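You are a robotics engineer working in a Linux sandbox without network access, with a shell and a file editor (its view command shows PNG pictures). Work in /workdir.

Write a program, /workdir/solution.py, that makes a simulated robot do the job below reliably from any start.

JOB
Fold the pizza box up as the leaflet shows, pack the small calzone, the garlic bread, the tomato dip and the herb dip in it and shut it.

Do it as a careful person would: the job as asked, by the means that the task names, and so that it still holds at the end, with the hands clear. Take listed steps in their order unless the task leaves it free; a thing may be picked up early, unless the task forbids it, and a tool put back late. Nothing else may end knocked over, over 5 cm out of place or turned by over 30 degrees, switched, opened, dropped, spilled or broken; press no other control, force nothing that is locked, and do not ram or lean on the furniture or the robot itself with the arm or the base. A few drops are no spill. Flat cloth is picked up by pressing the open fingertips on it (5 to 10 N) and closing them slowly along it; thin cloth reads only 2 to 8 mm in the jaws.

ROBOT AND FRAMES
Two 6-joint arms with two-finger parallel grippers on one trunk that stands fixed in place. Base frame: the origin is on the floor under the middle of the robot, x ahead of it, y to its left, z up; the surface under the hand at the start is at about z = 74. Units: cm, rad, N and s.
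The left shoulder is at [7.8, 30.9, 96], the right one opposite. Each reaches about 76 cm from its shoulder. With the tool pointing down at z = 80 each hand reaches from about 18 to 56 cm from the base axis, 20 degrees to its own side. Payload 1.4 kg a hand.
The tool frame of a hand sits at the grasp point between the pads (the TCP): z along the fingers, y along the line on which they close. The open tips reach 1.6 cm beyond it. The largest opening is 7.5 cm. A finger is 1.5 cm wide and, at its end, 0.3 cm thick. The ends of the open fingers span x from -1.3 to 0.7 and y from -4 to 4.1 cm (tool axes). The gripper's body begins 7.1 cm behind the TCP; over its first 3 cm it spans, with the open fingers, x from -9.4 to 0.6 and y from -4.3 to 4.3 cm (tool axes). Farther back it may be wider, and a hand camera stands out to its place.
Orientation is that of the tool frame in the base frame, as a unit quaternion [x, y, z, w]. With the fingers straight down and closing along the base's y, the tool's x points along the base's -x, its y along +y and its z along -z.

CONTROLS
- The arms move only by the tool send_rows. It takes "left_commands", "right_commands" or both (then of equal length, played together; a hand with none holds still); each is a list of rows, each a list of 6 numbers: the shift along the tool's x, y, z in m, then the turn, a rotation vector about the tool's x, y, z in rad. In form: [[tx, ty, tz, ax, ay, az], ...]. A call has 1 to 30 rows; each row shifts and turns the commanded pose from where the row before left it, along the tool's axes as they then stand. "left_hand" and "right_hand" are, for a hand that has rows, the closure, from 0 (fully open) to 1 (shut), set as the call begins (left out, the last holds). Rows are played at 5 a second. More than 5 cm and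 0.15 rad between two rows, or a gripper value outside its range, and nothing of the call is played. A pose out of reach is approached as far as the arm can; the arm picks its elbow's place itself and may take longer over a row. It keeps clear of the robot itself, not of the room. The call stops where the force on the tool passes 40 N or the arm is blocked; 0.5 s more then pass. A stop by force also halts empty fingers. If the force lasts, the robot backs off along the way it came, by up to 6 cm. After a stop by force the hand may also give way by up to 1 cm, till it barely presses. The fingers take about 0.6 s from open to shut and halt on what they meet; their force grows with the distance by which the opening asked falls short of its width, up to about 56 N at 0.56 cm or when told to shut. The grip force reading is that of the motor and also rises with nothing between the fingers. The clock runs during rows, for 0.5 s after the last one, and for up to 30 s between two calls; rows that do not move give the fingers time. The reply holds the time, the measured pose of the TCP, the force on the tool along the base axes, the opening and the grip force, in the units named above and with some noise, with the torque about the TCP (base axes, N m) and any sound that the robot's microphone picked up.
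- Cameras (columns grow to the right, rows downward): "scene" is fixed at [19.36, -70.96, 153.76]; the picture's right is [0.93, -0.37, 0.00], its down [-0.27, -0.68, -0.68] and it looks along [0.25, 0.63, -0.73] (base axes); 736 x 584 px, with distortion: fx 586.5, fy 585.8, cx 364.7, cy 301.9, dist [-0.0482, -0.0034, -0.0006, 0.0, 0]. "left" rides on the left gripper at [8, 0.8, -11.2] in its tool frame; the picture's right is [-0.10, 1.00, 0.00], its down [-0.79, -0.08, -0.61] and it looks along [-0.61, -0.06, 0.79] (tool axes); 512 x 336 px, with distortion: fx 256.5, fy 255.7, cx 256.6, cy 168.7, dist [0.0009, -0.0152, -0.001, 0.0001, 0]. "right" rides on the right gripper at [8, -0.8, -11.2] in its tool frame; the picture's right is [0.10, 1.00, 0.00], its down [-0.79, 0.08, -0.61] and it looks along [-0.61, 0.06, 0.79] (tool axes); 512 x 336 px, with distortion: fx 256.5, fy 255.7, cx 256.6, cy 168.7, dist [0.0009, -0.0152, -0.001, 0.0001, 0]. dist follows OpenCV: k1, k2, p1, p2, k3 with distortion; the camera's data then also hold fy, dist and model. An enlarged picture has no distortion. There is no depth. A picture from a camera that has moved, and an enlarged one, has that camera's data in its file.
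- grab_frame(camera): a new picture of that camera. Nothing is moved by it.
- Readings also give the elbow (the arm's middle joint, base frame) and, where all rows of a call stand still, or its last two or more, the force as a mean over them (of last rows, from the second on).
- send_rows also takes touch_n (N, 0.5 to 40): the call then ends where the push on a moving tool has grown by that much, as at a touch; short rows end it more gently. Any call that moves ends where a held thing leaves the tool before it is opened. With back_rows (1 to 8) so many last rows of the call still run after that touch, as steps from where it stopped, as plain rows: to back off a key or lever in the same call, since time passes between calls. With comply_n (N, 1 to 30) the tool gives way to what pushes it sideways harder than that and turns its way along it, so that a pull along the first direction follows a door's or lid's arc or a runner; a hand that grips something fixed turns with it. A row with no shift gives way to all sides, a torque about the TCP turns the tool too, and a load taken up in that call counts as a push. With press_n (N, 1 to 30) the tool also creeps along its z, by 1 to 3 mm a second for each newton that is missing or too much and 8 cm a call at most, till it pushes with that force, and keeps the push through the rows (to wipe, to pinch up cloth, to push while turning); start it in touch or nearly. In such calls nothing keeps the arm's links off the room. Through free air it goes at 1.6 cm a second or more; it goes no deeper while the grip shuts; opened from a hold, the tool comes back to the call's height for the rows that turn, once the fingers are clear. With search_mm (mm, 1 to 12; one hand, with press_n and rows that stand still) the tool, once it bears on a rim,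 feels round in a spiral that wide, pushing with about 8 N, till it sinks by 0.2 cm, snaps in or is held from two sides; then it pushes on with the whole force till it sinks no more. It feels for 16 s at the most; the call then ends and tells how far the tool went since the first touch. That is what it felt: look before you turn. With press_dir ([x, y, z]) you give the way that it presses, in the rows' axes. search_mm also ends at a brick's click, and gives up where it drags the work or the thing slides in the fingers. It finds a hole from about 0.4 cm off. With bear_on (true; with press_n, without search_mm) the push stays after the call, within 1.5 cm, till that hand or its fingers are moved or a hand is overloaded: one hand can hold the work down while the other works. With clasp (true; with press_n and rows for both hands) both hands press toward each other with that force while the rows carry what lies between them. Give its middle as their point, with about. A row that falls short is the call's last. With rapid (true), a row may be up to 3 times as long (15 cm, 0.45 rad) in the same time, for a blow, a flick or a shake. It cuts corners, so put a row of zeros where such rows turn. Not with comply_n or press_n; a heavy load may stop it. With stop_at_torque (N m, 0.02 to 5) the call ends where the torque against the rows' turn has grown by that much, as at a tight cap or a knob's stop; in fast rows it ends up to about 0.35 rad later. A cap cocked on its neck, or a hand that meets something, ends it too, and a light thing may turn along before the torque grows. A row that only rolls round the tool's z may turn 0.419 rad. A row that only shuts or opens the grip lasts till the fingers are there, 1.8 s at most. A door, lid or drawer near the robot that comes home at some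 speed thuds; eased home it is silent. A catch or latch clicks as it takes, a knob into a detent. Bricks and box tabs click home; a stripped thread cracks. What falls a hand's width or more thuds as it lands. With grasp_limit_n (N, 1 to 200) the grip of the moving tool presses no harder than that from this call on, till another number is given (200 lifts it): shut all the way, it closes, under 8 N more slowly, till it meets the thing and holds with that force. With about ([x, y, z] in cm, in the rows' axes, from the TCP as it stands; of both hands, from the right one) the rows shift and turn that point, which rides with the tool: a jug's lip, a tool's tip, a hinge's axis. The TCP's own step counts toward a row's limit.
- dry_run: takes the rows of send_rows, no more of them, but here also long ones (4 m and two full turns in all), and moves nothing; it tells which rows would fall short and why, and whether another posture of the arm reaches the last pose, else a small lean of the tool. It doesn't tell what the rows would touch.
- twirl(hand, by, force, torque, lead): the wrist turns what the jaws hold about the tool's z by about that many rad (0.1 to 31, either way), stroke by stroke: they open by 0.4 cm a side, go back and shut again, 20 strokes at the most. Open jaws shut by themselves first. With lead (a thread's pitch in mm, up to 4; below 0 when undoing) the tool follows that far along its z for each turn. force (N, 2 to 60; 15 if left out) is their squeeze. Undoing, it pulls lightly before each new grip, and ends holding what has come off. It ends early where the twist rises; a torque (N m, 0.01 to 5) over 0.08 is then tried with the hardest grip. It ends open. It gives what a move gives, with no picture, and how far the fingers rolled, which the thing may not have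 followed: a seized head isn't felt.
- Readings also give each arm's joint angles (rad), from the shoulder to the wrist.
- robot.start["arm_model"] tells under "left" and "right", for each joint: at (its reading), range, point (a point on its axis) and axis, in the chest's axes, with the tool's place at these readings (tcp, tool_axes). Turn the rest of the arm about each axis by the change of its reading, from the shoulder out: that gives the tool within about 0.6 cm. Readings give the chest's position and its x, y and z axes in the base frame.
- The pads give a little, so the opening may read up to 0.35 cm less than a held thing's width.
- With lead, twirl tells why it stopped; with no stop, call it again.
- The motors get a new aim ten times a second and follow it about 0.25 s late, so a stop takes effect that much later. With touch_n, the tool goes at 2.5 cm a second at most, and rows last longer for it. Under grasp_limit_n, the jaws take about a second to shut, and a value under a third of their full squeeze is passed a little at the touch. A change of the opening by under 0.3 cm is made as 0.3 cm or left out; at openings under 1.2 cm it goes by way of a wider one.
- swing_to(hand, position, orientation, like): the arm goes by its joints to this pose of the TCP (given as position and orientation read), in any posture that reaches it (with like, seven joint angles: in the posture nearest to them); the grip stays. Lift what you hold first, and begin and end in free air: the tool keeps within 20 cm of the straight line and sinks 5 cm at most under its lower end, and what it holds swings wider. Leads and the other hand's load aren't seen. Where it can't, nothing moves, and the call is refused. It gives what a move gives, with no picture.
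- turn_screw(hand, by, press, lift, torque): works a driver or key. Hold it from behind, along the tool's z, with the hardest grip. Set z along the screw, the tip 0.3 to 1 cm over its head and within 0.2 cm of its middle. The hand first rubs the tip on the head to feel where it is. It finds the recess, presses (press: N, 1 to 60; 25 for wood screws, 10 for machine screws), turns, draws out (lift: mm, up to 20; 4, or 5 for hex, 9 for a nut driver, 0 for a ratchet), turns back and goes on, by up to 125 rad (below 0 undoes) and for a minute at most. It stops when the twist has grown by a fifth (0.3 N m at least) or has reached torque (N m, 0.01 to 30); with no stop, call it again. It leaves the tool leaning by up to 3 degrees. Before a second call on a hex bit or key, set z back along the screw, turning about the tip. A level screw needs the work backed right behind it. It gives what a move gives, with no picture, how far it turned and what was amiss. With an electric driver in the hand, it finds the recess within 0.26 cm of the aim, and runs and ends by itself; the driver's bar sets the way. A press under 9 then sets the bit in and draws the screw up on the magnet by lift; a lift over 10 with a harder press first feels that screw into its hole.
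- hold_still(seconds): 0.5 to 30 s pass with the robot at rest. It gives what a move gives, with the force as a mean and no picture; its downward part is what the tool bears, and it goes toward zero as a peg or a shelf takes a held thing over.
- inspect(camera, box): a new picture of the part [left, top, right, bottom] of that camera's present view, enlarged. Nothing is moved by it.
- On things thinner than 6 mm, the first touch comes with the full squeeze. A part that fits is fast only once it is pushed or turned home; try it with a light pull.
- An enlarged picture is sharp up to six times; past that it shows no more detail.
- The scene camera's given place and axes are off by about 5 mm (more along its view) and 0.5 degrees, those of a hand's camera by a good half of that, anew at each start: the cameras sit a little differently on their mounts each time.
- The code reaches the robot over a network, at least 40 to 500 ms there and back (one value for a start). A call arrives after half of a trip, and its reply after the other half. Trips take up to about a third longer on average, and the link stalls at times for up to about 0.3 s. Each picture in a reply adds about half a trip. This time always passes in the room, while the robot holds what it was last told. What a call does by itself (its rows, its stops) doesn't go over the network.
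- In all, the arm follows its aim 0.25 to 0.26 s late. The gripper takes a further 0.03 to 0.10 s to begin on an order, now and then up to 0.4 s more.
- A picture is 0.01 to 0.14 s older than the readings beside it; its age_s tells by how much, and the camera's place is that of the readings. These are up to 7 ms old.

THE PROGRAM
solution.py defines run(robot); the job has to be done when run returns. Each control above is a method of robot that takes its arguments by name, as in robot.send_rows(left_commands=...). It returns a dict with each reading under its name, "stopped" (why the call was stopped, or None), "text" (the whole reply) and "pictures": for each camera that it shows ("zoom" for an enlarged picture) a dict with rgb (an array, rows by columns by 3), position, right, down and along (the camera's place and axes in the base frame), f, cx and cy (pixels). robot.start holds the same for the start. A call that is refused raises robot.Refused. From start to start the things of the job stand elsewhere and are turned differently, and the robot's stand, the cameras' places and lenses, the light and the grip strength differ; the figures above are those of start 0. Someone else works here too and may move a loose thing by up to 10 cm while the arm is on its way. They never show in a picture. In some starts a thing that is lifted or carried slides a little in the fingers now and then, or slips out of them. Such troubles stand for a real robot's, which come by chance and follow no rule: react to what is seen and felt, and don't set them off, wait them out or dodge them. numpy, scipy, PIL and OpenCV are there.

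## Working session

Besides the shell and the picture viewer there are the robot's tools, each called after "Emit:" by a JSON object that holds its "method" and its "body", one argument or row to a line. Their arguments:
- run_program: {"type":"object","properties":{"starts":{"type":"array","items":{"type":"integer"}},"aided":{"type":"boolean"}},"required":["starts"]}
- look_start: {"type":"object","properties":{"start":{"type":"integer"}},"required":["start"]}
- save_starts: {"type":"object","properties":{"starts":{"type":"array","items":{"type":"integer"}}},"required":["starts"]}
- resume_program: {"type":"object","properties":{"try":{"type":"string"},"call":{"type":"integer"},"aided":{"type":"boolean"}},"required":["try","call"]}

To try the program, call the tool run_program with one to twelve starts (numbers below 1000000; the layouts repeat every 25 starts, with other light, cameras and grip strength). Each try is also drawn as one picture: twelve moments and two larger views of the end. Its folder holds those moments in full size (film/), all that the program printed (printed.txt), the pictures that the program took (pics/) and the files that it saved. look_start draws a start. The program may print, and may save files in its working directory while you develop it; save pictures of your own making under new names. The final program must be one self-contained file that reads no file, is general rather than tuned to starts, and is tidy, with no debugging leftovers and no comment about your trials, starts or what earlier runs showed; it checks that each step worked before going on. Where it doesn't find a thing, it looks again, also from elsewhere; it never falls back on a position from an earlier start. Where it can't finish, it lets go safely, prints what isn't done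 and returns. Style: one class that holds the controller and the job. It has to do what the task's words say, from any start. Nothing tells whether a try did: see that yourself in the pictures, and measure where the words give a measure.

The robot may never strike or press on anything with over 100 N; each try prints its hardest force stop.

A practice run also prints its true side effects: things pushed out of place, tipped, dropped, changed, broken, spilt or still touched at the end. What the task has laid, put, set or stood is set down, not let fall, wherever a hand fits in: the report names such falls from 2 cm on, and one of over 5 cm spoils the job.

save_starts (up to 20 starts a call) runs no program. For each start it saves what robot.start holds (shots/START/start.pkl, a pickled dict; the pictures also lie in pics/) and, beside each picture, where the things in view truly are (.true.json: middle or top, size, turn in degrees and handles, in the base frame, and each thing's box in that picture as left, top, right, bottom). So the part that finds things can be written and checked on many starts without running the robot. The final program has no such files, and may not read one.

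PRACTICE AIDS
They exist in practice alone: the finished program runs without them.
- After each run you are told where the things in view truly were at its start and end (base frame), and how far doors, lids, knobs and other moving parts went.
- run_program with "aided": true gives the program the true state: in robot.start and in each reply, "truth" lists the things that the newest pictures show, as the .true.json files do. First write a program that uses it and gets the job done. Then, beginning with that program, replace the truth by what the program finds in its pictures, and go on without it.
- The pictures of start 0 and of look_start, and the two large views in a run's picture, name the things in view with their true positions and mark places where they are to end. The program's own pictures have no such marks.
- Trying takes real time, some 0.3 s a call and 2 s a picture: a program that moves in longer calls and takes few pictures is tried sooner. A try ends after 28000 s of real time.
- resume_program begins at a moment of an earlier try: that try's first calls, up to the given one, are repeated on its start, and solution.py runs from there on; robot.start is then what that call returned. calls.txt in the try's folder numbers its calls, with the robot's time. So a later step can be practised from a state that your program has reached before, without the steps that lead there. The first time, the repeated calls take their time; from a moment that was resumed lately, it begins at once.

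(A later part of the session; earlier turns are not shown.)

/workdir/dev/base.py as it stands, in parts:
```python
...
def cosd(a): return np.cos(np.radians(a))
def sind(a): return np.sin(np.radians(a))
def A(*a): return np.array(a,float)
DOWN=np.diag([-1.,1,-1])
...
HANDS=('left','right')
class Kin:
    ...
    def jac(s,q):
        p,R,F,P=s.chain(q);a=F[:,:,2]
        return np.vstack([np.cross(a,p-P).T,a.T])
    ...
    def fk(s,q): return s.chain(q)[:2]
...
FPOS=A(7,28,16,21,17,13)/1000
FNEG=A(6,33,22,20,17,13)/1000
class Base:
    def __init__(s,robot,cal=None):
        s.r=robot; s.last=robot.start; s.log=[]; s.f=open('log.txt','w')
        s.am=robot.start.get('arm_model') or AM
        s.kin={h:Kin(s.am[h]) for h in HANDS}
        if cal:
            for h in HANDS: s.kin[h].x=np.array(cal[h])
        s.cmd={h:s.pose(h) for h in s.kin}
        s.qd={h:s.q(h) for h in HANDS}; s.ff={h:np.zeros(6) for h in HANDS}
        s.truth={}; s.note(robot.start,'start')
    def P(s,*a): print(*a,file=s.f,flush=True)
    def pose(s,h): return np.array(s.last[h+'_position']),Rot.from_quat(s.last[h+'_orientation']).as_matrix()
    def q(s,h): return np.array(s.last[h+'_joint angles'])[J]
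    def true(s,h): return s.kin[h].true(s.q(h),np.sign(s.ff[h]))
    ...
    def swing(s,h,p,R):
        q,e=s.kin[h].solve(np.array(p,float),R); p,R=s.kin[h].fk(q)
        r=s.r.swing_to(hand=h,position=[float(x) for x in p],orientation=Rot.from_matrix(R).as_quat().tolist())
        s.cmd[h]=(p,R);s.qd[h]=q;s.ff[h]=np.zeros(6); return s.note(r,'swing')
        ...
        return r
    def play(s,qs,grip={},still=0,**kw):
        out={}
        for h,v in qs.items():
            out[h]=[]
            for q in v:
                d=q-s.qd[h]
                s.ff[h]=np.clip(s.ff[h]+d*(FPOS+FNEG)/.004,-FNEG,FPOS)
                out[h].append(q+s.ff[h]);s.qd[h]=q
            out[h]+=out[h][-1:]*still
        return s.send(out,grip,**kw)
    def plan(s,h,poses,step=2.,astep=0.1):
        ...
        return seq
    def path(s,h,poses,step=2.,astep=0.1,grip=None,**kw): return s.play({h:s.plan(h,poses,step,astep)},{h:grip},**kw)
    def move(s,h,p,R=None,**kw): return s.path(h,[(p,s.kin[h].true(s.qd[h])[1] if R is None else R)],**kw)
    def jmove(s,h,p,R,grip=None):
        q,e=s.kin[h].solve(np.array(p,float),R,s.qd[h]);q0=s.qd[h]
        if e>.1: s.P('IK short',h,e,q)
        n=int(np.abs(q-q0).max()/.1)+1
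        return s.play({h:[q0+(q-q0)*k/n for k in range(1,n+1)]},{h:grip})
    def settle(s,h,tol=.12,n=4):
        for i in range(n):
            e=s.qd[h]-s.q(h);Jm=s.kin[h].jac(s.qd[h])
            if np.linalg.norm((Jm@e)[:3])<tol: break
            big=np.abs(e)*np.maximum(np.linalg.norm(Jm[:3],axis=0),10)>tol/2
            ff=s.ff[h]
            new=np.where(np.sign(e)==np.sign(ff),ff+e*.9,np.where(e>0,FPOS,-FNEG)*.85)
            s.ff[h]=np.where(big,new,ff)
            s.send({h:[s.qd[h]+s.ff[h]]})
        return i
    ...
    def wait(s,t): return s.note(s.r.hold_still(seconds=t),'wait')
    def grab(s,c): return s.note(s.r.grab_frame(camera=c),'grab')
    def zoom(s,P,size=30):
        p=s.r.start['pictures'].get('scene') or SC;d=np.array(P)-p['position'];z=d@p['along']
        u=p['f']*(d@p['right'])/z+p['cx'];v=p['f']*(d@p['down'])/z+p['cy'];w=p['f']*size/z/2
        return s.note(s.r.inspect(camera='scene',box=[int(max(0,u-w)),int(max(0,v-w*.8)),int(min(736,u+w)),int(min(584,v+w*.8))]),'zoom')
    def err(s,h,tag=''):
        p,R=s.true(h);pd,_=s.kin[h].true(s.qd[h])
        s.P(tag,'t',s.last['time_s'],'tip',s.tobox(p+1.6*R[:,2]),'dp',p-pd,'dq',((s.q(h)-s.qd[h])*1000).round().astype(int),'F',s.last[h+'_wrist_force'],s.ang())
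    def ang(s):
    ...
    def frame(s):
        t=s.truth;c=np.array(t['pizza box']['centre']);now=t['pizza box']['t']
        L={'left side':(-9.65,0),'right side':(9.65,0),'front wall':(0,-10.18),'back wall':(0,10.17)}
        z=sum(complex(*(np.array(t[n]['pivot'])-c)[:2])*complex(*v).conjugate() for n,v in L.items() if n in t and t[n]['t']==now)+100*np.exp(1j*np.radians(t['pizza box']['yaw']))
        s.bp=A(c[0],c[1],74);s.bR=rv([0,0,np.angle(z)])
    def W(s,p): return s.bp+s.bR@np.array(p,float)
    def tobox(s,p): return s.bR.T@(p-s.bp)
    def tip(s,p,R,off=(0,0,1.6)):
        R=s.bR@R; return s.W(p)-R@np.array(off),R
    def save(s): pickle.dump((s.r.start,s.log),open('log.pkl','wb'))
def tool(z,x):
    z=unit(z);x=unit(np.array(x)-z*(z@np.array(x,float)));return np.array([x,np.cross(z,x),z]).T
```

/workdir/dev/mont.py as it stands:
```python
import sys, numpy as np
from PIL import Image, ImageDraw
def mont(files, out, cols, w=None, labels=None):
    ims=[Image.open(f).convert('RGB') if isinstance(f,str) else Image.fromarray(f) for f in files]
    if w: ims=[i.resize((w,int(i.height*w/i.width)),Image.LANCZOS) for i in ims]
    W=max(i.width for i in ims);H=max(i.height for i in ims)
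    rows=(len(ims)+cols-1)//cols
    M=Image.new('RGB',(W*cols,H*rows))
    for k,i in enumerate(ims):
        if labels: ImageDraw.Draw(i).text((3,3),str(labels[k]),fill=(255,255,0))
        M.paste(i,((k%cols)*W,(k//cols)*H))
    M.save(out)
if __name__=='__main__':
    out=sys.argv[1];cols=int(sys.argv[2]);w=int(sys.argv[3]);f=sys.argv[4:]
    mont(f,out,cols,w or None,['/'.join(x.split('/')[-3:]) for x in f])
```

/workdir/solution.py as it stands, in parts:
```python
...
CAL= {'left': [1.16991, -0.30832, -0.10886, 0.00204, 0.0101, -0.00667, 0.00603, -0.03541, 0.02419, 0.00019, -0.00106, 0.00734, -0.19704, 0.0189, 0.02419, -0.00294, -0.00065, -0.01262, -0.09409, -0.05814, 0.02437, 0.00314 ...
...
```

```bash
cd /workdir; cat > dev/last.sh <<'E'
#!/bin/bash
# usage: last.sh cols width [glob]
d=$(ls -d /workdir/runs/* | tail -1); echo $d
python3 /workdir/dev/mont.py /workdir/tmp/m.jpg ${1:-4} ${2:-400} $(ls $d/pics/*${3}.png | grep -v /000_)
E
chmod +x dev/last.sh; dev/last.sh 5 380; cat $(ls -d runs/* | tail -1)/log.txt
```

```text
/workdir/runs/006_start0
above t 5.6 tip [-0.07 12.24  5.97] dp [-0.07  0.23 -0.02] dq [  2  -2   5   8   6 -13] F [-3.6, 1.0, -0.4]  box [47.5, -14.2, 74.1] -1 0
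settle t 6.5 tip [ 0.31 11.81  6.32] dp [ 0.3  -0.18  0.31] dq [-3  0 -4 -4 -5  6] F [-2.6, 0.9, 0.9]  box [47.5, -14.2, 74.1] -1 0
settle t 7.3 tip [-0.09 11.9   5.99] dp [-0.08 -0.1  -0.  ] dq [ 2  4 -7  4 -5  3] F [0.0, 0.4, 1.2]  box [47.5, -14.2, 74.1] -1 0
settle t 8.3 tip [-0.02 12.03  6.18] dp [-0.01  0.02  0.18] dq [-3 -2 -7  8 -1 -3] F [1.4, -0.8, -0.1]  box [47.5, -14.2, 74.1] -1 0
z3.0 t 9.5 tip [-0.35 12.17  2.65] dp [-0.33  0.17 -0.34] dq [-1  4  1  7  1 -5] F [0.1, 0.7, -0.2]  box [47.5, -14.2, 74.1] -1 0
z1.5 t 10.4 tip [-0.25 12.12  1.45] dp [-0.23  0.11 -0.04] dq [-1  0 -4 13  1 -6] F [-0.3, -0.6, -0.8]  box [47.5, -14.2, 74.1] -1 0
z1.0 t 11.3 tip [-0.1  12.04  1.06] dp [-0.09  0.03  0.05] dq [-1  0 -7  9  1 -6] F [0.4, -0.7, 1.0]  box [47.5, -14.2, 74.1] -1 0
z0.5 t 12.1 tip [-0.09 12.02  0.63] dp [-0.08  0.02  0.13] dq [-2 -2 -6 10  1 -4] F [-0.4, -0.6, 0.6]  box [47.5, -14.2, 74.1] -1 0
z0.0 t 13.0 tip [-0.04 11.99  0.43] dp [-0.03 -0.01  0.42] dq [-2 -7 -8 15  1 -4] F [0.2, 0.0, 2.9]  box [47.5, -14.2, 74.1] -1 0
z-0.5 t 13.8 tip [-0.04 11.99  0.34] dp [-0.03 -0.01  0.84] dq [ -2 -16  -9  25   1  -4] F [-0.8, 1.4, 5.0]  box [47.5, -14.2, 74.1] -1 0
z-1.0 t 14.7 tip [-0.02 11.95  0.26] dp [-0.02 -0.05  1.25] dq [ -2 -26  -8  32  -1  -4] F [-1.9, 1.9, 6.4]  box [47.5, -14.3, 74.2] -1 0
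z-1.5 t 15.6 tip [ 0.02 11.79  0.21] dp [ 0.03 -0.2   1.7 ] dq [ -2 -34  -8  34  -8  -4] F [-2.2, 2.7, 7.6]  box [47.6, -14.3, 74.1] -1 0
z-2.0 t 16.5 tip [-0.06 11.72  0.13] dp [-0.04 -0.25  2.11] dq [ -4 -42  -8  43 -20  -4] F [-3.4, 4.2, 10.0]  box [47.6, -14.3, 74.1] -1 0
above t 20.2 tip [-16.69  -0.68   5.33] dp [-0.66 -0.64 -0.64] dq [  0   9   5  30 -15  15] F [0.3, 0.4, 2.2]  box [47.6, -14.4, 74.1] -1 0
near t 21.5 tip [-16.61  -0.95   1.  ] dp [-0.6  -0.9  -0.47] dq [ 1 10 11 23 -1  2] F [0.3, -0.2, 0.1]  box [47.6, -14.4, 74.1] -1 0
settle t 22.4 tip [-15.79   0.27   1.63] dp [0.21 0.25 0.12] dq [ -1  -4  -3 -10  -1   4] F [-0.3, -0.3, -0.7]  box [47.6, -14.4, 74.1] -1 0
settle t 23.2 tip [-16.04  -0.14   1.54] dp [-0.04 -0.14  0.05] dq [-1 -4  6 -1 -1  2] F [-0.6, -0.5, 1.9]  box [47.6, -14.4, 74.1] -1 0
z0.7 t 24.1 tip [-16.37  -0.58   0.54] dp [-0.36 -0.55 -0.15] dq [ 1 -1  7 21 -1  3] F [0.8, -0.8, 1.2]  box [47.6, -14.4, 74.1] -1 0
z0.3 t 24.9 tip [-16.28  -0.53   0.34] dp [-0.29 -0.5   0.04] dq [ 4 -5  8 19  8  5] F [-2.6, -0.3, 5.2]  box [47.6, -14.4, 74.1] -1 0
z0.0 t 25.8 tip [-16.23  -0.62   0.32] dp [-0.25 -0.57  0.31] dq [  7 -11   8  25  22   4] F [-3.7, -1.0, 7.8]  box [47.6, -14.4, 74.1] -1 0
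z-0.3 t 26.7 tip [-16.22  -0.65   0.32] dp [-0.25 -0.6   0.6 ] dq [ 14 -17   9  30  38   4] F [-7.5, -0.2, 11.1]  box [47.6, -14.4, 74.1] -1 0
x-15.5 t 27.8 tip [-15.97  -0.43   0.32] dp [-0.48 -0.39  0.42] dq [ 12 -23   7  41  15   1] F [-7.5, -0.5, 5.8]  box [47.6, -14.4, 74.1] -1 0
x-15.0 t 28.9 tip [-15.78  -0.34   0.3 ] dp [-0.78 -0.3   0.41] dq [ 22 -23   9  49  15   3] F [-17.6, 0.2, 19.3]  box [47.6, -14.4, 74.1] -1 0
x-14.5 t 29.8 tip [-15.7  -0.3   0.3] dp [-1.2  -0.25  0.41] dq [ 38 -26  17  54  20   3] F [-20.0, 0.4, 20.1]  box [47.6, -14.4, 74.1] -1 0
x-14.0 t 30.6 tip [-15.58  -0.4    0.23] dp [-1.57 -0.34  0.35] dq [ 47 -26  22  63  24   5] F [-21.5, -0.7, 23.3]  box [47.6, -14.4, 74.1] -1 0
x-13.5 t 31.5 tip [-15.27  -0.22   0.3 ] dp [-1.75 -0.16  0.41] dq [ 56 -31  23  67  26   8] F [-26.6, 0.5, 27.8]  box [47.6, -14.4, 74.1] -1 0
a5 t 33.1 tip [-13.7   -0.3    0.55] dp [-0.25 -0.26  0.24] dq [  1 -16  -7  47   3   1] F [-1.3, -0.6, -0.6]  box [47.9, -14.5, 74.1] -1 0
a10 t 34.2 tip [-13.6   -0.06   0.68] dp [-0.19 -0.04  0.03] dq [ 2 -5 -9 34 -1  0] F [0.1, -0.6, -1.6]  box [47.9, -14.5, 74.1] -1 0
a20 t 35.5 tip [-13.1    0.34   1.43] dp [0.13 0.33 0.13] dq [ 1 -3 -9  5 -3 -1] F [-0.5, -0.2, -2.3]  box [47.9, -14.5, 74.1] -1 0
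a30 t 36.7 tip [-12.72   0.45   2.18] dp [0.22 0.43 0.27] dq [ 1 -7 -9  0 -2  2] F [0.0, 0.8, -2.4]  box [47.9, -14.5, 74.1] -1 0
a45 t 38.2 tip [-12.16   0.5    2.93] dp [0.18 0.48 0.23] dq [ 3 -5 -9 -1 -3  1] F [-1.0, -0.5, -1.6]  box [47.9, -14.5, 74.1] -1 0
back t 39.5 tip [-16.21   0.03   2.99] dp [-0.2   0.01 -0.  ] dq [  4 -11  12  -7 -11 -11] F [1.9, 1.1, -2.1]  box [47.9, -14.5, 74.1] -1 0
back t 43.2 tip [-16.21  -0.2    3.05] dp [-0.22 -0.2   0.05] dq [  4 -11  12  -2   1   5] F [0.3, 1.3, -1.2]  box [47.9, -14.5, 74.1] -1 0
above t 45.1 tip [-15.37   0.53   6.42] dp [0.59 0.49 0.4 ] dq [  0 -10  -1 -28  11   3] F [-0.1, 0.1, -1.8]  box [47.9, -14.5, 74.1] -1 0
near t 46.4 tip [-16.56  -0.56   1.25] dp [-0.54 -0.53 -0.24] dq [ 3  4  9 15 -2  0] F [0.6, -0.1, 2.1]  box [47.9, -14.6, 74.1] -1 0
settle t 47.2 tip [-15.8    0.34   1.54] dp [0.2  0.32 0.04] dq [ 0  2 -8 -4 -2  0] F [0.4, 0.1, -0.6]  box [47.9, -14.6, 74.1] -1 0
settle t 48.1 tip [-16.03   0.12   1.49] dp [-0.03  0.12 -0.01] dq [ 1 -2  2 -4 -2  0] F [0.7, 0.6, -1.1]  box [47.9, -14.6, 74.1] -1 0
z0.7 t 49.0 tip [-16.59  -0.48   0.32] dp [-0.57 -0.44 -0.37] dq [ 1 10  8 11 -4  2] F [-0.6, 1.2, 0.9]  box [47.9, -14.6, 74.1] -1 0
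z0.3 t 49.9 tip [-16.46  -0.34   0.16] dp [-0.45 -0.31 -0.13] dq [ 1  2  6 14 -4  2] F [0.3, -0.6, 5.6]  box [47.9, -14.6, 74.1] -1 0
z0.0 t 50.8 tip [-16.46  -0.34   0.16] dp [-0.45 -0.31  0.17] dq [  1 -10   4  26  -4   1] F [-1.9, -0.8, 7.5]  box [47.9, -14.6, 74.1] -1 0
z-0.3 t 51.6 tip [-16.45  -0.32   0.16] dp [-0.43 -0.29  0.47] dq [  1 -21   3  38  -4   1] F [-3.5, -0.4, 11.6]  box [47.9, -14.6, 74.1] -1 0
x-15.5 t 52.8 tip [-16.37  -0.34   0.19] dp [-0.84 -0.29  0.3 ] dq [ 12 -14   1  49   1   9] F [-5.8, -0.9, 7.5]  box [47.9, -14.6, 74.1] -1 0
x-15.0 t 53.7 tip [-16.35  -0.35   0.16] dp [-1.3  -0.28  0.28] dq [ 18 -17   1  67  -8  13] F [-7.8, -0.9, 11.7]  box [47.9, -14.6, 74.1] -1 0
x-14.5 t 54.6 tip [-16.38  -0.39   0.14] dp [-1.8  -0.3   0.27] dq [ 22 -20  -1  92 -21  19] F [-9.1, 0.3, 13.1]  box [47.9, -14.6, 74.1] -1 0
x-14.0 t 55.5 tip [-16.3   -0.4    0.15] dp [-2.19 -0.31  0.28] dq [ 25 -24  -1 107 -30  26] F [-10.3, 1.1, 14.5]  box [47.9, -14.6, 74.1] -1 0
x-13.5 t 56.3 tip [-16.3   -0.39   0.15] dp [-2.66 -0.28  0.3 ] dq [ 30 -26  -4 130 -40  31] F [-11.2, -0.4, 17.1]  box [47.9, -14.6, 74.1] -1 0
a5 t 58.0 tip [-14.33  -0.1    0.44] dp [-0.82 -0.09  0.13] dq [ -6 -18  -3  49 -40  -2] F [-0.9, 0.3, -1.3]  box [47.9, -14.6, 74.1] -1 0
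a10 t 59.1 tip [-13.99   0.12   0.52] dp [-0.54  0.1  -0.12] dq [ -5  -7  -2  24 -38  -7] F [-0.7, -0.2, -1.1]  box [47.9, -14.6, 74.1] -1 0
a20 t 60.4 tip [-13.48   0.62   1.16] dp [-0.22  0.57 -0.13] dq [ -1  -4  -2  -2 -37  -4] F [0.5, -0.2, -3.2]  box [47.9, -14.6, 74.1] -1 0
a30 t 61.7 tip [-13.19   0.72   1.79] dp [-0.21  0.67 -0.1 ] dq [  2  -4  -1  -6 -35  -2] F [-0.2, 0.0, -2.0]  box [47.9, -14.6, 74.1] -1 0
a45 t 63.2 tip [-12.61   0.57   2.58] dp [-0.24  0.53 -0.1 ] dq [  1  -6   3  -6 -32  -2] F [-0.1, -0.2, -1.0]  box [47.9, -14.6, 74.1] -1 0
back t 64.5 tip [-16.14   0.04   2.93] dp [-0.13  0.03 -0.07] dq [ 2 -4  5 -3 -8 -9] F [0.5, 1.1, -1.1]  box [47.9, -14.6, 74.1] -1 0
back t 68.2 tip [-16.05  -0.06   3.04] dp [-0.05 -0.06  0.04] dq [ 2 -6  5 -3  2  3] F [1.7, 1.5, -1.2]  box [48.0, -14.6, 74.1] -1 0
```

View /workdir/tmp/m.jpg

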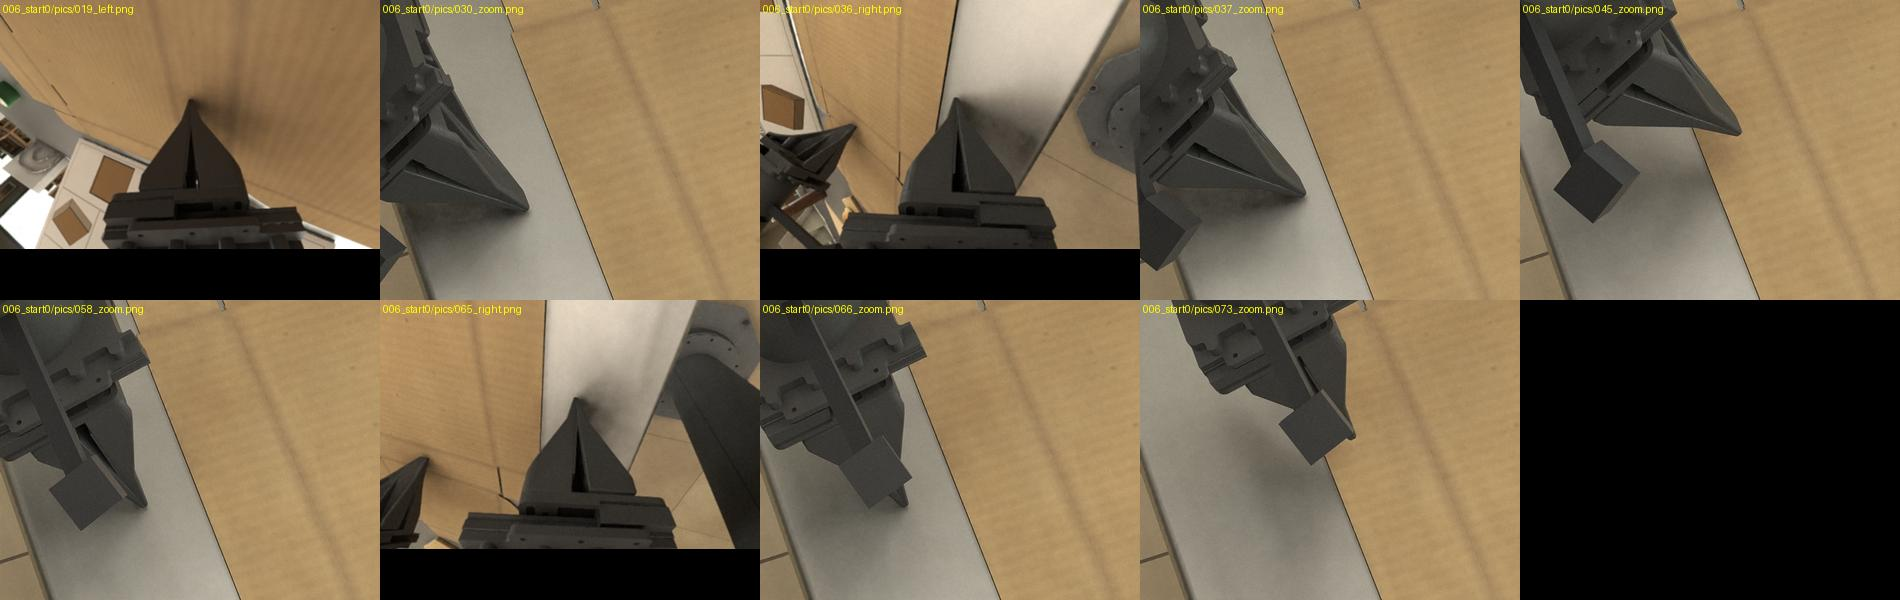

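```bash
cd /workdir; python3 - <<'E'
import sys; sys.path.insert(0,'dev')
from base import *
st,log=pickle.load(open('runs/006_start0/log.pkl','rb'))
X=[];Y=[]
for kind,c,r in log:
    if kind!='rows': continue
    for h in HANDS:
        K=Kin(st['arm_model'][h]);q=np.array(r[h+'_joint angles'])[J];Jm=K.jac(q)
        Y.append(Jm[:3].T@r[h+'_wrist_force']/100+Jm[3:].T@r[h+'_moment']);X.append(q-c[h][0]-c[h][1])
X=np.array(X);Y=np.array(Y)
for j in range(6):
    p=np.polyfit(X[:,j],Y[:,j],1);print(j,p,np.std(Y[:,j]-np.polyval(p,X[:,j])))
s=open('dev/base.py').read()
s=s.replace("""    def play(s,qs,grip={},still=0,**kw):
        out={}
        for h,v in qs.items():
            out[h]=[]
            for q in v:
                d=q-s.qd[h]
                s.ff[h]=np.clip(s.ff[h]+d*(FPOS+FNEG)/.004,-FNEG,FPOS)
                out[h].append(q+s.ff[h]);s.qd[h]=q
""","""    def aim(s,h):
        q=s.qd[h];Jm=s.kin[h].jac(q);F=s.F[h];r=s.kin[h].fk(q)[1]@s.off[h]
        return q+s.ff[h]+(Jm[:3].T@F+Jm[3:].T@np.cross(r,F))/100/KP
    def here(s,h): s.qd[h]=s.q(h)
    def press(s,h,F,n=3,**kw): return s.play({h:[s.qd[h]]*n},force={h:F},**kw)
    def play(s,qs,grip={},still=0,force={},band=.004,**kw):
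        out={}
        for h,v in qs.items():
            out[h]=[];F0=s.F[h];F1=F0 if force.get(h) is None else s.bR@np.array(force[h],float)
            for i,q in enumerate(v):
                d=q-s.qd[h];s.F[h]=F0+(F1-F0)*(i+1)/len(v)
                s.ff[h]=np.clip(s.ff[h]+d*(FPOS+FNEG)/band,-FNEG,FPOS)
                s.qd[h]=q;out[h].append(s.aim(h))
""")
s=s.replace("s.qd[h]+s.ff[h]]","s.aim(h)]").replace("s.truth={};","s.F={h:np.zeros(3) for h in HANDS};s.off={h:A(0,0,1.6) for h in HANDS};s.truth={};")
s=s.replace("grip=None,**kw): return s.play({h:s.plan(h,poses,step,astep)},{h:grip},**kw)","grip=None,F=None,**kw): return s.play({h:s.plan(h,poses,step,astep)},{h:grip},force={h:F},**kw)")
s=s.replace("class Base:","KP=A(80,80,80,10,10,10)\nclass Base:").replace("s.tobox(p+1.6*R[:,2])","s.tobox(p+R@s.off[h])")
s=s.replace("'dp',p-pd,'dq',((s.q(h)-s.qd[h])*1000).round().astype(int),","'dp',p-pd,")
open('dev/base.py','w').write(s)
E
cat > dev/e2.py <<'E'
def run(robot):
    b=Base(robot,CAL); b.frame()
    b.swing('left',[32,30,92],DOWN); b.swing('right',[30,-30,92],DOWN)
    RL=tool([.2,-.5,-1],[-1,0,0])
    b.jmove('left',*b.tip([0,8,6],RL),grip=1)
    b.move('left',*b.tip([0,8,1.5],RL));b.move('left',*b.tip([0,8,0.2],RL),step=.5); b.err('left','down')
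    b.here('left')
    for f in (3,6,10):
        b.press('left',[0,0,-f]); b.err('left','F%d'%f)
    h='right'
    off=b.off[h]=A(0,3.75,1.6)
    for tilt,Fx in ((8,3),(20,3),(35,3)):
        R=tool([sind(tilt),0,-cosd(tilt)],[0,-1,0])
        b.jmove(h,*b.tip([-15.2,-2,6],R,off),grip=0)
        b.move(h,*b.tip([-15.2,-2,1.],R,off)); b.settle(h); b.err(h,'near')
        b.move(h,*b.tip([-15.2,-2,-.1],R,off),step=.4); b.err(h,'down')
        b.zoom(b.W([-14,-2,2]),14)
        b.move(h,*b.tip([-14.5,-2,0],R,off),step=.15,F=[Fx,0,0],band=.02); b.err(h,'push')
        b.grab(h)
        for a in (2,4,7,10,20,30):
            b.move(h,*b.tip([-9.65-4.85*cosd(a),-2,4.85*sind(a)],R,off),step=.1,F=[Fx*cosd(a),0,-Fx*sind(a)],band=.02); b.err(h,'a%d'%a)
        b.zoom(b.W([-14,-2,2]),14)
        b.move(h,*b.tip([-16,-2,3],R,off),F=[0,0,0],step=.5); b.err(h,'back')
    b.move('left',*b.tip([0,8,5],RL),F=[0,0,0])
    b.save()
E
cat dev/base.py dev/cal_0.py dev/e2.py > solution.py
```

```text
0 [63.65 -0.03] 0.39868630261703936
1 [44.17 -0.59] 0.7499072908846232
2 [43.79 -0.09] 0.3722661713606945
3 [ 9.55 -0.09] 0.31648384531929674
4 [12.1  -0.02] 0.20846774163188939
5 [5.48 0.04] 0.06312767373595571
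```

Emit:
{"method": "run_program", "body": {
  "starts": [0],
  "aided": true
}}

```text
start 0: the program ran to its end; ended at 78 s after 60 calls; force stops 0; side effects: none; picture: runs/007_start0/film.png
truly, at the start (base frame, cm): pizza box middle [47.5, -14.2, 74.1], turned -1.0 degrees; small calzone middle [54.0, 33.8, 76.5], turned 142.0 degrees; pizza box inside top [47.5, -14.0, 74.3], turned -1.0 degrees; garlic bread middle [43.7, 42.0, 76.2], turned 142.0 degrees; tomato dip middle [33.7, -41.8, 75.5], turned -107.0 degrees; herb dip middle [56.1, -43.2, 75.5], turned 125.0 degrees; serving board middle [49.4, 37.6, 74.5], turned 52.0 degrees; pizza box left side middle [35.4, -13.9, 74.1], turned to 0.0 degrees (shut 90.0, open 0.0); pizza box left front ear middle [35.1, -26.7, 74.1], turned to -0.0 degrees (shut 90.0, open 0.0); pizza box left back ear middle [35.7, -1.3, 74.1], turned to 0.0 degrees (shut 90.0, open 0.0); pizza box lid flap middle [48.4, 22.2, 74.1], turned to 0.0 degrees (shut 90.0, open 0.0); pizza box front wall middle [47.2, -26.8, 74.1], turned to -0.0 degrees (shut 90.0, open 0.0); pizza box back wall middle [47.8, -1.6, 74.1], turned to -0.0 degrees (shut 90.0, open 0.0); pizza box wall top middle [47.1, -29.6, 74.1], turned to -0.0 degrees (shut 90.0, open 0.0); pizza box inner wall middle [47.1, -32.4, 74.1], turned to 0.0 degrees (shut 90.0, open 0.0); pizza box left lid wing middle [37.0, 11.1, 74.1], turned to 0.0 degrees (shut 90.0, open 0.0)
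truly, at the end (base frame, cm): pizza box middle [47.3, -14.1, 74.1], turned -1.0 degrees; small calzone middle [54.0, 33.8, 76.5], turned 142.0 degrees; pizza box inside top [47.3, -13.9, 74.3], turned -1.0 degrees; garlic bread middle [43.7, 42.0, 76.2], turned 142.0 degrees; tomato dip middle [33.7, -41.8, 75.5], turned -107.0 degrees; herb dip middle [56.1, -43.2, 75.5], turned 125.0 degrees; pizza box left side middle [35.2, -13.8, 74.2], turned to 1.2 degrees (shut 90.0, open 0.0); pizza box back wall middle [47.6, -1.4, 74.1], turned to 0.0 degrees (shut 90.0, open 0.0); pizza box left front ear middle [34.9, -26.6, 74.2], turned to 0.0 degrees (shut 90.0, open 0.0); pizza box right back ear middle [59.7, -1.8, 74.2], turned to 0.0 degrees (shut 90.0, open 0.0); pizza box left back ear middle [35.5, -1.2, 74.2], turned to 0.0 degrees (shut 90.0, open 0.0); pizza box right side middle [59.4, -14.3, 74.2], turned to 0.0 degrees (shut 90.0, open 0.0); pizza box lid middle [47.8, 10.6, 74.1], turned to -0.0 degrees (shut 90.0, open 0.0); pizza box front wall middle [47.0, -26.7, 74.1], turned to -0.0 degrees (shut 90.0, open 0.0); pizza box wall top middle [47.0, -29.5, 74.1], turned to -0.0 degrees (shut 90.0, open 0.0); pizza box right lid wing middle [58.9, 10.7, 74.2], turned to 0.0 degrees (shut 90.0, open 0.0)
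truly, parts that move: pizza box left side turns from 90 (shut) to 0 (open) degrees: 0 at the start, 0 to 3 on the way, 1.2 at the end; pizza box left front ear turns from 90 (shut) to 0 (open) degrees: -0 at the start, -0 to -0 on the way, 0 at the end; pizza box left back ear turns from 90 (shut) to 0 (open) degrees: 0 at the start, 0 to 0 on the way, 0 at the end; pizza box lid flap turns from 90 (shut) to 0 (open) degrees: 0 at the start, 0 to 0 on the way, 0 at the end; pizza box front wall turns from 90 (shut) to 0 (open) degrees: -0 at the start, -0 to -0 on the way, -0 at the end; pizza box back wall turns from 90 (shut) to 0 (open) degrees: -0 at the start, -0 to -0 on the way, 0 at the end; pizza box wall top turns from 90 (shut) to 0 (open) degrees: -0 at the start, -0 to -0 on the way, -0 at the end; pizza box inner wall turns from 90 (shut) to 0 (open) degrees: 0 at the start, 0 to 0 on the way, 0 at the end
```

```bash
cd /workdir; dev/last.sh 5 340; cat $(ls -d runs/* | tail -1)/log.txt
```

```text
/workdir/runs/007_start0
down t 8.1 tip [-0.16  7.9   0.37] dp [-0.15 -0.1   0.17] F [0.4, 0.6, 2.4]  box [47.5, -14.2, 74.1] -1 0
F3 t 9.4 tip [-0.21  7.94  0.27] dp [-0.04  0.19 -0.18] F [0.0, 0.8, 5.6]  box [47.5, -14.2, 74.1] -1 0
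F6 t 10.7 tip [-0.21  7.93  0.18] dp [-0.04  0.18 -0.27] F [1.2, 1.3, 11.1]  box [47.5, -14.2, 74.1] -1 0
F10 t 12.1 tip [-0.28  7.96  0.05] dp [-0.1   0.22 -0.4 ] F [1.7, 1.0, 14.2]  box [47.5, -14.2, 74.1] -1 0
near t 18.9 tip [-15.14  -2.09   0.86] dp [ 0.06 -0.1  -0.14] F [-0.7, -0.6, -0.6]  box [47.5, -14.2, 74.1] -1 0
down t 20.2 tip [-15.45  -2.25   0.08] dp [-0.24 -0.23  0.15] F [-0.9, -0.1, 6.9]  box [47.5, -14.2, 74.1] -1 0
push t 22.2 tip [-14.18  -1.69   0.17] dp [0.3  0.33 0.21] F [-4.3, -2.5, 1.9]  box [47.5, -14.2, 74.1] -1 0
a2 t 23.6 tip [-14.21  -1.71   0.18] dp [0.27 0.32 0.04] F [-4.0, -1.0, 0.4]  box [47.5, -14.2, 74.1] -1 0
a4 t 24.7 tip [-14.22  -1.73   0.14] dp [ 0.26  0.3  -0.17] F [-4.4, -1.1, -1.0]  box [47.5, -14.2, 74.1] -1 0
a7 t 26.0 tip [-14.2   -1.79   0.2 ] dp [ 0.25  0.24 -0.36] F [-2.7, 0.2, -1.2] ls=1 box [47.5, -14.2, 74.1] -1 0
a10 t 27.3 tip [-13.47  -1.56   1.04] dp [0.91 0.45 0.29] F [0.0, -0.3, -1.4] ls=1 box [47.5, -14.2, 74.1] -1 0
a20 t 29.9 tip [-12.48  -1.15   1.81] dp [1.62 0.81 0.36] F [-0.1, 0.6, -1.3] ls=1 box [47.5, -14.2, 74.1] -1 0
a30 t 32.4 tip [-11.94  -1.15   2.46] dp [1.79 0.78 0.25] F [-0.9, -0.5, -1.9] ls=1 box [47.5, -14.2, 74.1] -1 0
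back t 34.3 tip [-15.2   -1.71   2.78] dp [ 0.74  0.25 -0.11] F [2.0, 0.6, -2.0] ls=1 box [47.5, -14.2, 74.1] -1 0
near t 40.2 tip [-15.12  -1.96   0.99] dp [ 0.08  0.02 -0.01] F [0.6, 0.5, -0.8] ls=1 box [47.5, -14.2, 74.1] -1 0
down t 41.4 tip [-15.24  -2.04   0.19] dp [-0.03 -0.04  0.27] F [-0.8, 0.4, 10.1] ls=1 box [47.5, -14.2, 74.1] -1 0
push t 43.4 tip [-14.77  -1.98   0.24] dp [-0.25  0.07  0.22] F [-6.6, 0.0, 5.1] ls=1 box [47.5, -14.2, 74.1] -1 0
a2 t 44.7 tip [-14.15  -1.75   0.27] dp [0.32 0.26 0.13] F [-4.5, -0.7, 0.8] ls=1 box [47.5, -14.2, 74.1] -1 0
a4 t 45.8 tip [-14.23  -1.8    0.19] dp [ 0.24  0.21 -0.13] F [-3.0, -1.1, 0.4] ls=1 box [47.5, -14.2, 74.1] -1 0
a7 t 47.0 tip [-14.15  -1.82   0.41] dp [ 0.3   0.19 -0.15] F [-1.5, 0.2, -3.6] ls=3 box [47.5, -14.2, 74.1] -1 0
a10 t 48.3 tip [-13.11  -1.14   1.45] dp [1.22 0.81 0.72] F [0.3, -0.2, -0.1] ls=1 box [47.5, -14.2, 74.1] -1 0
a20 t 50.8 tip [-12.37  -1.08   2.15] dp [1.68 0.82 0.68] F [0.5, 0.2, -1.1] ls=1 box [47.5, -14.2, 74.1] -1 0
a30 t 53.2 tip [-12.19  -1.29   2.87] dp [1.5  0.61 0.61] F [-0.5, 0.4, -2.4] ls=1 box [47.5, -14.2, 74.1] -1 0
back t 55.1 tip [-16.    -2.22   3.01] dp [-0.01 -0.21  0.02] F [1.6, 1.2, -1.9] ls=1 box [47.5, -14.2, 74.1] -1 0
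near t 61.1 tip [-15.38  -2.1    0.93] dp [-0.16 -0.1  -0.09] F [0.6, 0.1, -1.8] ls=1 box [47.5, -14.2, 74.1] -1 0
down t 62.4 tip [-15.52  -2.31   0.3 ] dp [-0.31 -0.29  0.38] F [-5.0, 1.1, 11.5] ls=1 box [47.5, -14.2, 74.1] -1 0
push t 64.3 tip [-15.4   -2.36   0.31] dp [-0.85 -0.23  0.28] F [-13.9, 0.7, 15.0] ls=1 box [47.5, -14.2, 74.1] -1 0
a2 t 65.6 tip [-13.12  -1.24   1.16] dp [1.24 0.65 1.08] F [-1.0, 0.0, 1.0] ls=1 box [47.5, -14.2, 74.1] -1 0
a4 t 66.7 tip [-13.15  -1.23   1.12] dp [1.21 0.66 0.86] F [-1.2, 0.9, -1.3] ls=1 box [47.5, -14.2, 74.1] -1 0
a7 t 68.0 tip [-12.94  -1.15   1.45] dp [1.37 0.73 0.96] F [1.0, 0.7, -1.8] ls=1 box [47.5, -14.2, 74.1] -1 0
a10 t 69.2 tip [-12.77  -0.98   1.8 ] dp [1.48 0.87 1.08] F [0.3, 0.3, -2.0] ls=1 box [47.5, -14.2, 74.1] -1 0
a20 t 71.7 tip [-12.88  -1.21   2.4 ] dp [1.16 0.66 0.85] F [-0.3, 0.5, -2.5] ls=1 box [47.5, -14.2, 74.1] -1 0
a30 t 74.2 tip [-12.61  -1.25   3.02] dp [1.07 0.64 0.7 ] F [-0.2, 0.6, -2.0] ls=1 box [47.5, -14.2, 74.1] -1 0
back t 76.1 tip [-16.09  -2.06   2.98] dp [-0.1  -0.07 -0.  ] F [1.5, 0.2, -1.5] ls=1 box [47.5, -14.2, 74.1] -1 0
```

View /workdir/tmp/m.jpg

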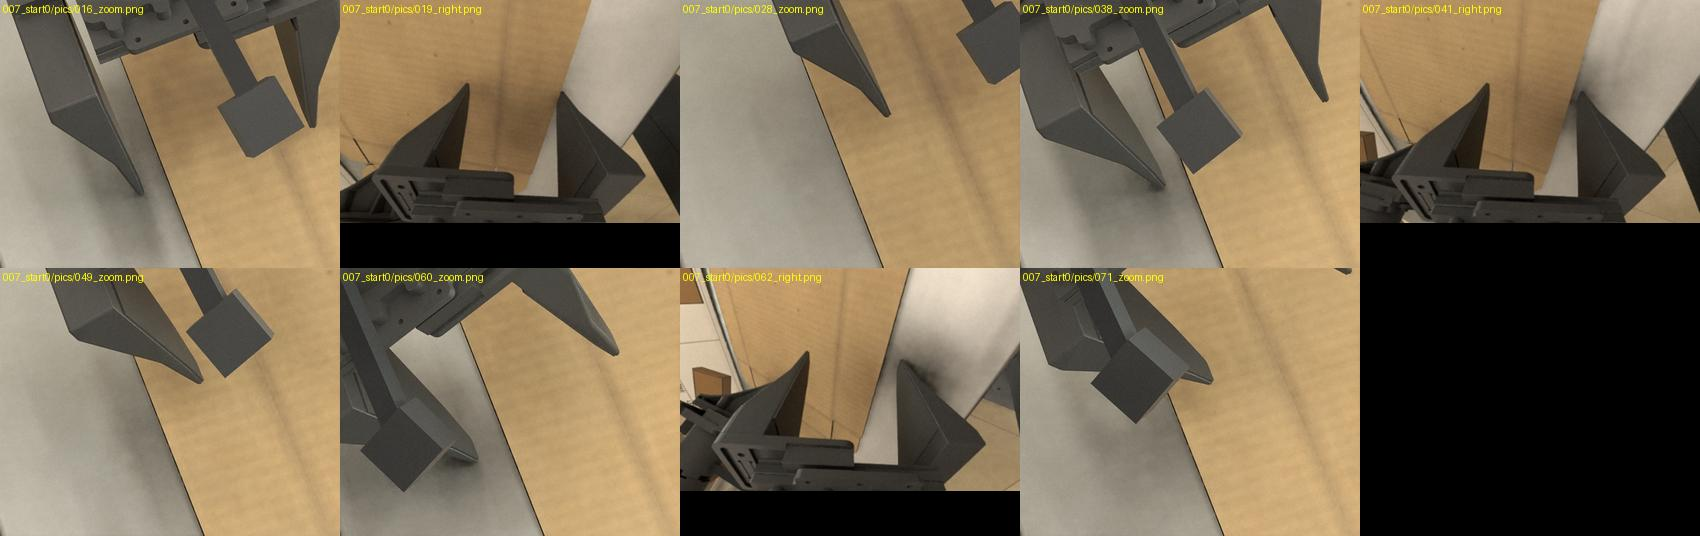

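```bash
cd /workdir; cat > dev/e2.py <<'E'
def run(robot):
    b=Base(robot,CAL); b.frame()
    b.swing('left',[32,30,92],DOWN); b.swing('right',[30,-30,92],DOWN)
    RL=tool([.2,-.5,-1],[-1,0,0])
    b.jmove('left',*b.tip([0,8,6],RL),grip=1)
    b.move('left',*b.tip([0,8,1.5],RL));b.move('left',*b.tip([0,8,0.2],RL),step=.5); b.err('left','down')
    b.here('left')
    b.press('left',[0,0,-15])
    h='right'
    off=b.off[h]=A(0,3.75,1.6)
    for tilt,Fx in ((20,7),(12,7),(28,7)):
        R=tool([sind(tilt),0,-cosd(tilt)],[0,-1,0]);b.frame()
        b.jmove(h,*b.tip([-15.,-2,6],R,off),grip=0)
        b.move(h,*b.tip([-15.,-2,1.],R,off)); b.settle(h)
        b.move(h,*b.tip([-15.,-2,.15],R,off),step=.4); b.err(h,'down')
        b.move(h,*b.tip([-14.3,-2,.15],R,off),step=.15,F=[2,0,0],band=.02); b.err(h,'push')
        b.press(h,[Fx,0,0]);b.err(h,'push')
        for a in (4,6,8,11,15,20,30,45):
            b.move(h,*b.tip([-9.65-4.6*cosd(a),-2,4.6*sind(a)],R,off),step=.1,F=A(cosd(a),0,-sind(a))*Fx*min(1,(50-a)/30),band=.02); b.err(h,'a%d'%a)
            if a>10 and b.truth['left side']['now']<a/3: break
        b.zoom(b.W([-14,-2,2]),14)
        b.move(h,*b.tip([-16,-2,2],R,off),F=[0,0,0],step=.5); b.err(h,'back')
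        b.wait(3); b.err(h,'back')
        if b.truth['left side']['now']>15: break
    b.save()
E
cat dev/base.py dev/cal_0.py dev/e2.py > solution.py
```

```text
(no output)
```

Emit:
{"method": "run_program", "body": {
  "starts": [0],
  "aided": true
}}

```text
start 0: the program ran to its end; ended at 75 s after 54 calls; force stops 0; side effects: pz box is still touched; picture: runs/008_start0/film.png
truly, at the start (base frame, cm): pizza box middle [47.5, -14.2, 74.1], turned -1.0 degrees; small calzone middle [54.0, 33.8, 76.5], turned 142.0 degrees; pizza box inside top [47.5, -14.0, 74.3], turned -1.0 degrees; garlic bread middle [43.7, 42.0, 76.2], turned 142.0 degrees; tomato dip middle [33.7, -41.8, 75.5], turned -107.0 degrees; herb dip middle [56.1, -43.2, 75.5], turned 125.0 degrees; serving board middle [49.4, 37.6, 74.5], turned 52.0 degrees; pizza box left side middle [35.4, -13.9, 74.1], turned to 0.0 degrees (shut 90.0, open 0.0); pizza box left front ear middle [35.1, -26.7, 74.1], turned to -0.0 degrees (shut 90.0, open 0.0); pizza box left back ear middle [35.7, -1.3, 74.1], turned to 0.0 degrees (shut 90.0, open 0.0); pizza box lid flap middle [48.4, 22.2, 74.1], turned to 0.0 degrees (shut 90.0, open 0.0); pizza box front wall middle [47.2, -26.8, 74.1], turned to -0.0 degrees (shut 90.0, open 0.0); pizza box back wall middle [47.8, -1.6, 74.1], turned to -0.0 degrees (shut 90.0, open 0.0); pizza box wall top middle [47.1, -29.6, 74.1], turned to -0.0 degrees (shut 90.0, open 0.0); pizza box inner wall middle [47.1, -32.4, 74.1], turned to 0.0 degrees (shut 90.0, open 0.0); pizza box left lid wing middle [37.0, 11.1, 74.1], turned to 0.0 degrees (shut 90.0, open 0.0)
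truly, at the end (base frame, cm): pizza box middle [47.9, -14.2, 74.1], turned 0.0 degrees; small calzone middle [54.0, 33.8, 76.5], turned 142.0 degrees; pizza box inside top [47.9, -14.1, 74.3], turned 0.0 degrees; garlic bread middle [43.7, 42.0, 76.2], turned 142.0 degrees; tomato dip middle [33.7, -41.8, 75.5], turned -107.0 degrees; herb dip middle [56.1, -43.2, 75.5], turned 125.0 degrees; pizza box back wall middle [47.9, -1.6, 74.1], turned to 0.0 degrees (shut 90.0, open 0.0); pizza box left side middle [35.8, -14.2, 74.2], turned to 1.0 degrees (shut 90.0, open 0.0); pizza box left front ear middle [35.8, -27.0, 74.2], turned to 0.0 degrees (shut 90.0, open 0.0); pizza box left back ear middle [35.8, -1.7, 74.2], turned to 0.0 degrees (shut 90.0, open 0.0); pizza box right back ear middle [60.0, -1.7, 74.2], turned to 0.0 degrees (shut 90.0, open 0.0); pizza box right side middle [60.0, -14.2, 74.2], turned to 0.0 degrees (shut 90.0, open 0.0); pizza box lid middle [47.9, 10.5, 74.2], turned to -0.0 degrees (shut 90.0, open 0.0); pizza box front wall middle [47.9, -26.9, 74.2], turned to 0.0 degrees (shut 90.0, open 0.0); pizza box wall top middle [47.9, -29.7, 74.2], turned to -0.0 degrees (shut 90.0, open 0.0); pizza box left lid wing middle [36.8, 10.8, 74.2], turned to 0.0 degrees (shut 90.0, open 0.0)
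truly, parts that move: pizza box left side turns from 90 (shut) to 0 (open) degrees: 0 at the start, 0 to 2 on the way, 1 at the end; pizza box left front ear turns from 90 (shut) to 0 (open) degrees: -0 at the start, -0 to -0 on the way, 0 at the end; pizza box left back ear turns from 90 (shut) to 0 (open) degrees: 0 at the start, 0 to 0 on the way, 0 at the end; pizza box lid flap turns from 90 (shut) to 0 (open) degrees: 0 at the start, 0 to 0 on the way, 0 at the end; pizza box front wall turns from 90 (shut) to 0 (open) degrees: -0 at the start, -0 to -0 on the way, 0 at the end; pizza box back wall turns from 90 (shut) to 0 (open) degrees: -0 at the start, -0 to -0 on the way, 0 at the end; pizza box wall top turns from 90 (shut) to 0 (open) degrees: -0 at the start, -0 to -0 on the way, -0 at the end; pizza box inner wall turns from 90 (shut) to 0 (open) degrees: 0 at the start, 0 to 0 on the way, 0 at the end
```

```bash
cd /workdir; dev/last.sh 5 340; cat $(ls -d runs/* | tail -1)/log.txt
```

```text
/workdir/runs/008_start0
down t 8.1 tip [-0.17  7.98  0.33] dp [-0.16 -0.02  0.13] F [0.1, 0.3, 1.9]  box [47.5, -14.2, 74.1] -1 0
down t 20.3 tip [-15.18  -2.15   0.21] dp [-0.16 -0.14  0.03] F [-1.5, 0.6, 4.5]  box [47.5, -14.2, 74.1] -1 0
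push t 22.0 tip [-14.21  -1.85   0.3 ] dp [0.09 0.18 0.16] F [-2.1, -1.0, 0.9]  box [47.5, -14.2, 74.1] -1 0
push t 23.5 tip [-14.06  -1.89   0.28] dp [0.22 0.13 0.15] F [-7.3, -1.0, 1.4]  box [47.5, -14.2, 74.1] -1 0
a4 t 24.6 tip [-14.04  -1.89   0.29] dp [ 0.18  0.14 -0.01] F [-6.0, -1.3, 0.0]  box [47.5, -14.2, 74.1] -1 0
a6 t 25.6 tip [-14.06  -1.9    0.26] dp [ 0.15  0.13 -0.2 ] F [-7.1, -1.9, -1.5]  box [47.5, -14.2, 74.1] -1 0
a8 t 26.7 tip [-13.99  -1.96   0.32] dp [ 0.2   0.06 -0.31] F [-7.1, 0.1, -1.0]  box [47.6, -14.2, 74.1] -1 0
a11 t 28.0 tip [-10.21  -0.48   2.6 ] dp [3.56 1.35 2.11] F [-1.0, -0.1, 0.3]  box [47.6, -14.2, 74.1] -1 0
back t 30.0 tip [-15.55  -2.46   2.18] dp [ 0.38 -0.44  0.25] F [2.5, -0.1, -1.4]  box [47.6, -14.2, 74.1] -1 0
back t 33.6 tip [-15.67  -2.52   2.16] dp [ 0.27 -0.5   0.22] F [1.4, 1.7, -1.2]  box [47.6, -14.2, 74.1] -1 0
down t 41.2 tip [-15.14  -2.22   0.15] dp [-0.12 -0.18 -0.04] F [-0.3, 0.5, 7.0]  box [47.6, -14.2, 74.1] -1 0
push t 42.9 tip [-14.21  -1.93   0.24] dp [0.08 0.07 0.1 ] F [-3.9, 0.3, 1.0]  box [47.6, -14.2, 74.1] -1 0
push t 44.1 tip [-13.99  -1.95   0.22] dp [0.29 0.06 0.1 ] F [-7.2, -1.1, -0.2]  box [47.6, -14.2, 74.1] -1 0
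a4 t 45.2 tip [-13.99  -1.94   0.28] dp [ 0.23  0.07 -0.01] F [-8.5, -1.0, 0.1]  box [47.7, -14.2, 74.1] -1 0
a6 t 46.3 tip [-13.96  -1.92   0.31] dp [ 0.25  0.09 -0.14] F [-8.1, -1.0, -0.7]  box [47.7, -14.2, 74.1] -1 0
a8 t 47.4 tip [-14.03  -2.01   0.28] dp [ 0.16  0.   -0.35] F [-5.5, -0.3, -0.9] ls=1 box [47.7, -14.2, 74.1] -1 0
a11 t 48.6 tip [-13.91  -1.93   0.41] dp [ 0.24  0.08 -0.45] F [-6.3, 0.2, -3.5] ls=2 box [47.7, -14.2, 74.1] -1 0
back t 50.5 tip [-15.68  -2.39   2.06] dp [ 0.27 -0.36  0.13] F [0.9, 0.9, -1.6] ls=1 box [47.7, -14.2, 74.1] -1 0
back t 54.2 tip [-15.83  -2.49   2.05] dp [ 0.12 -0.47  0.11] F [1.9, 0.4, -1.3] ls=1 box [47.7, -14.2, 74.1] -1 0
down t 61.6 tip [-15.31  -2.23   0.26] dp [-0.29 -0.21  0.08] F [-2.4, 0.5, 7.8] ls=1 box [47.7, -14.2, 74.1] -1 0
push t 63.4 tip [-15.12  -2.27   0.31] dp [-0.77 -0.18  0.11] F [-10.0, -0.2, 8.6] ls=1 box [47.7, -14.2, 74.1] -1 0
push t 64.6 tip [-13.9   -2.     0.32] dp [0.36 0.02 0.2 ] F [-8.4, -2.4, 2.9]  box [47.8, -14.2, 74.1] 0 0
a4 t 65.7 tip [-13.86  -1.96   0.38] dp [0.34 0.05 0.1 ] F [-6.7, -0.1, 0.7]  box [47.9, -14.2, 74.1] 0 0
a6 t 66.8 tip [-13.91  -2.01   0.29] dp [ 0.28  0.02 -0.16] F [-5.8, -0.3, -1.3]  box [47.9, -14.2, 74.1] 0 0
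a8 t 67.8 tip [-13.86  -2.06   0.34] dp [ 0.31 -0.03 -0.26] F [-6.4, 0.0, -1.7] ls=1 box [47.9, -14.2, 74.1] 0 0
a11 t 69.1 tip [-10.48  -0.34   2.85] dp [3.27 1.45 2.27] F [-0.2, 0.3, -1.5] ls=1 box [47.9, -14.2, 74.1] 0 0
back t 71.0 tip [-15.62  -2.6    2.19] dp [ 0.31 -0.57  0.25] F [2.0, 0.0, -1.9] ls=1 box [47.9, -14.2, 74.1] 0 0
back t 74.7 tip [-15.65  -2.61   2.23] dp [ 0.28 -0.59  0.28] F [0.5, 0.8, -1.6] ls=1 box [47.9, -14.2, 74.1] 0 0
```

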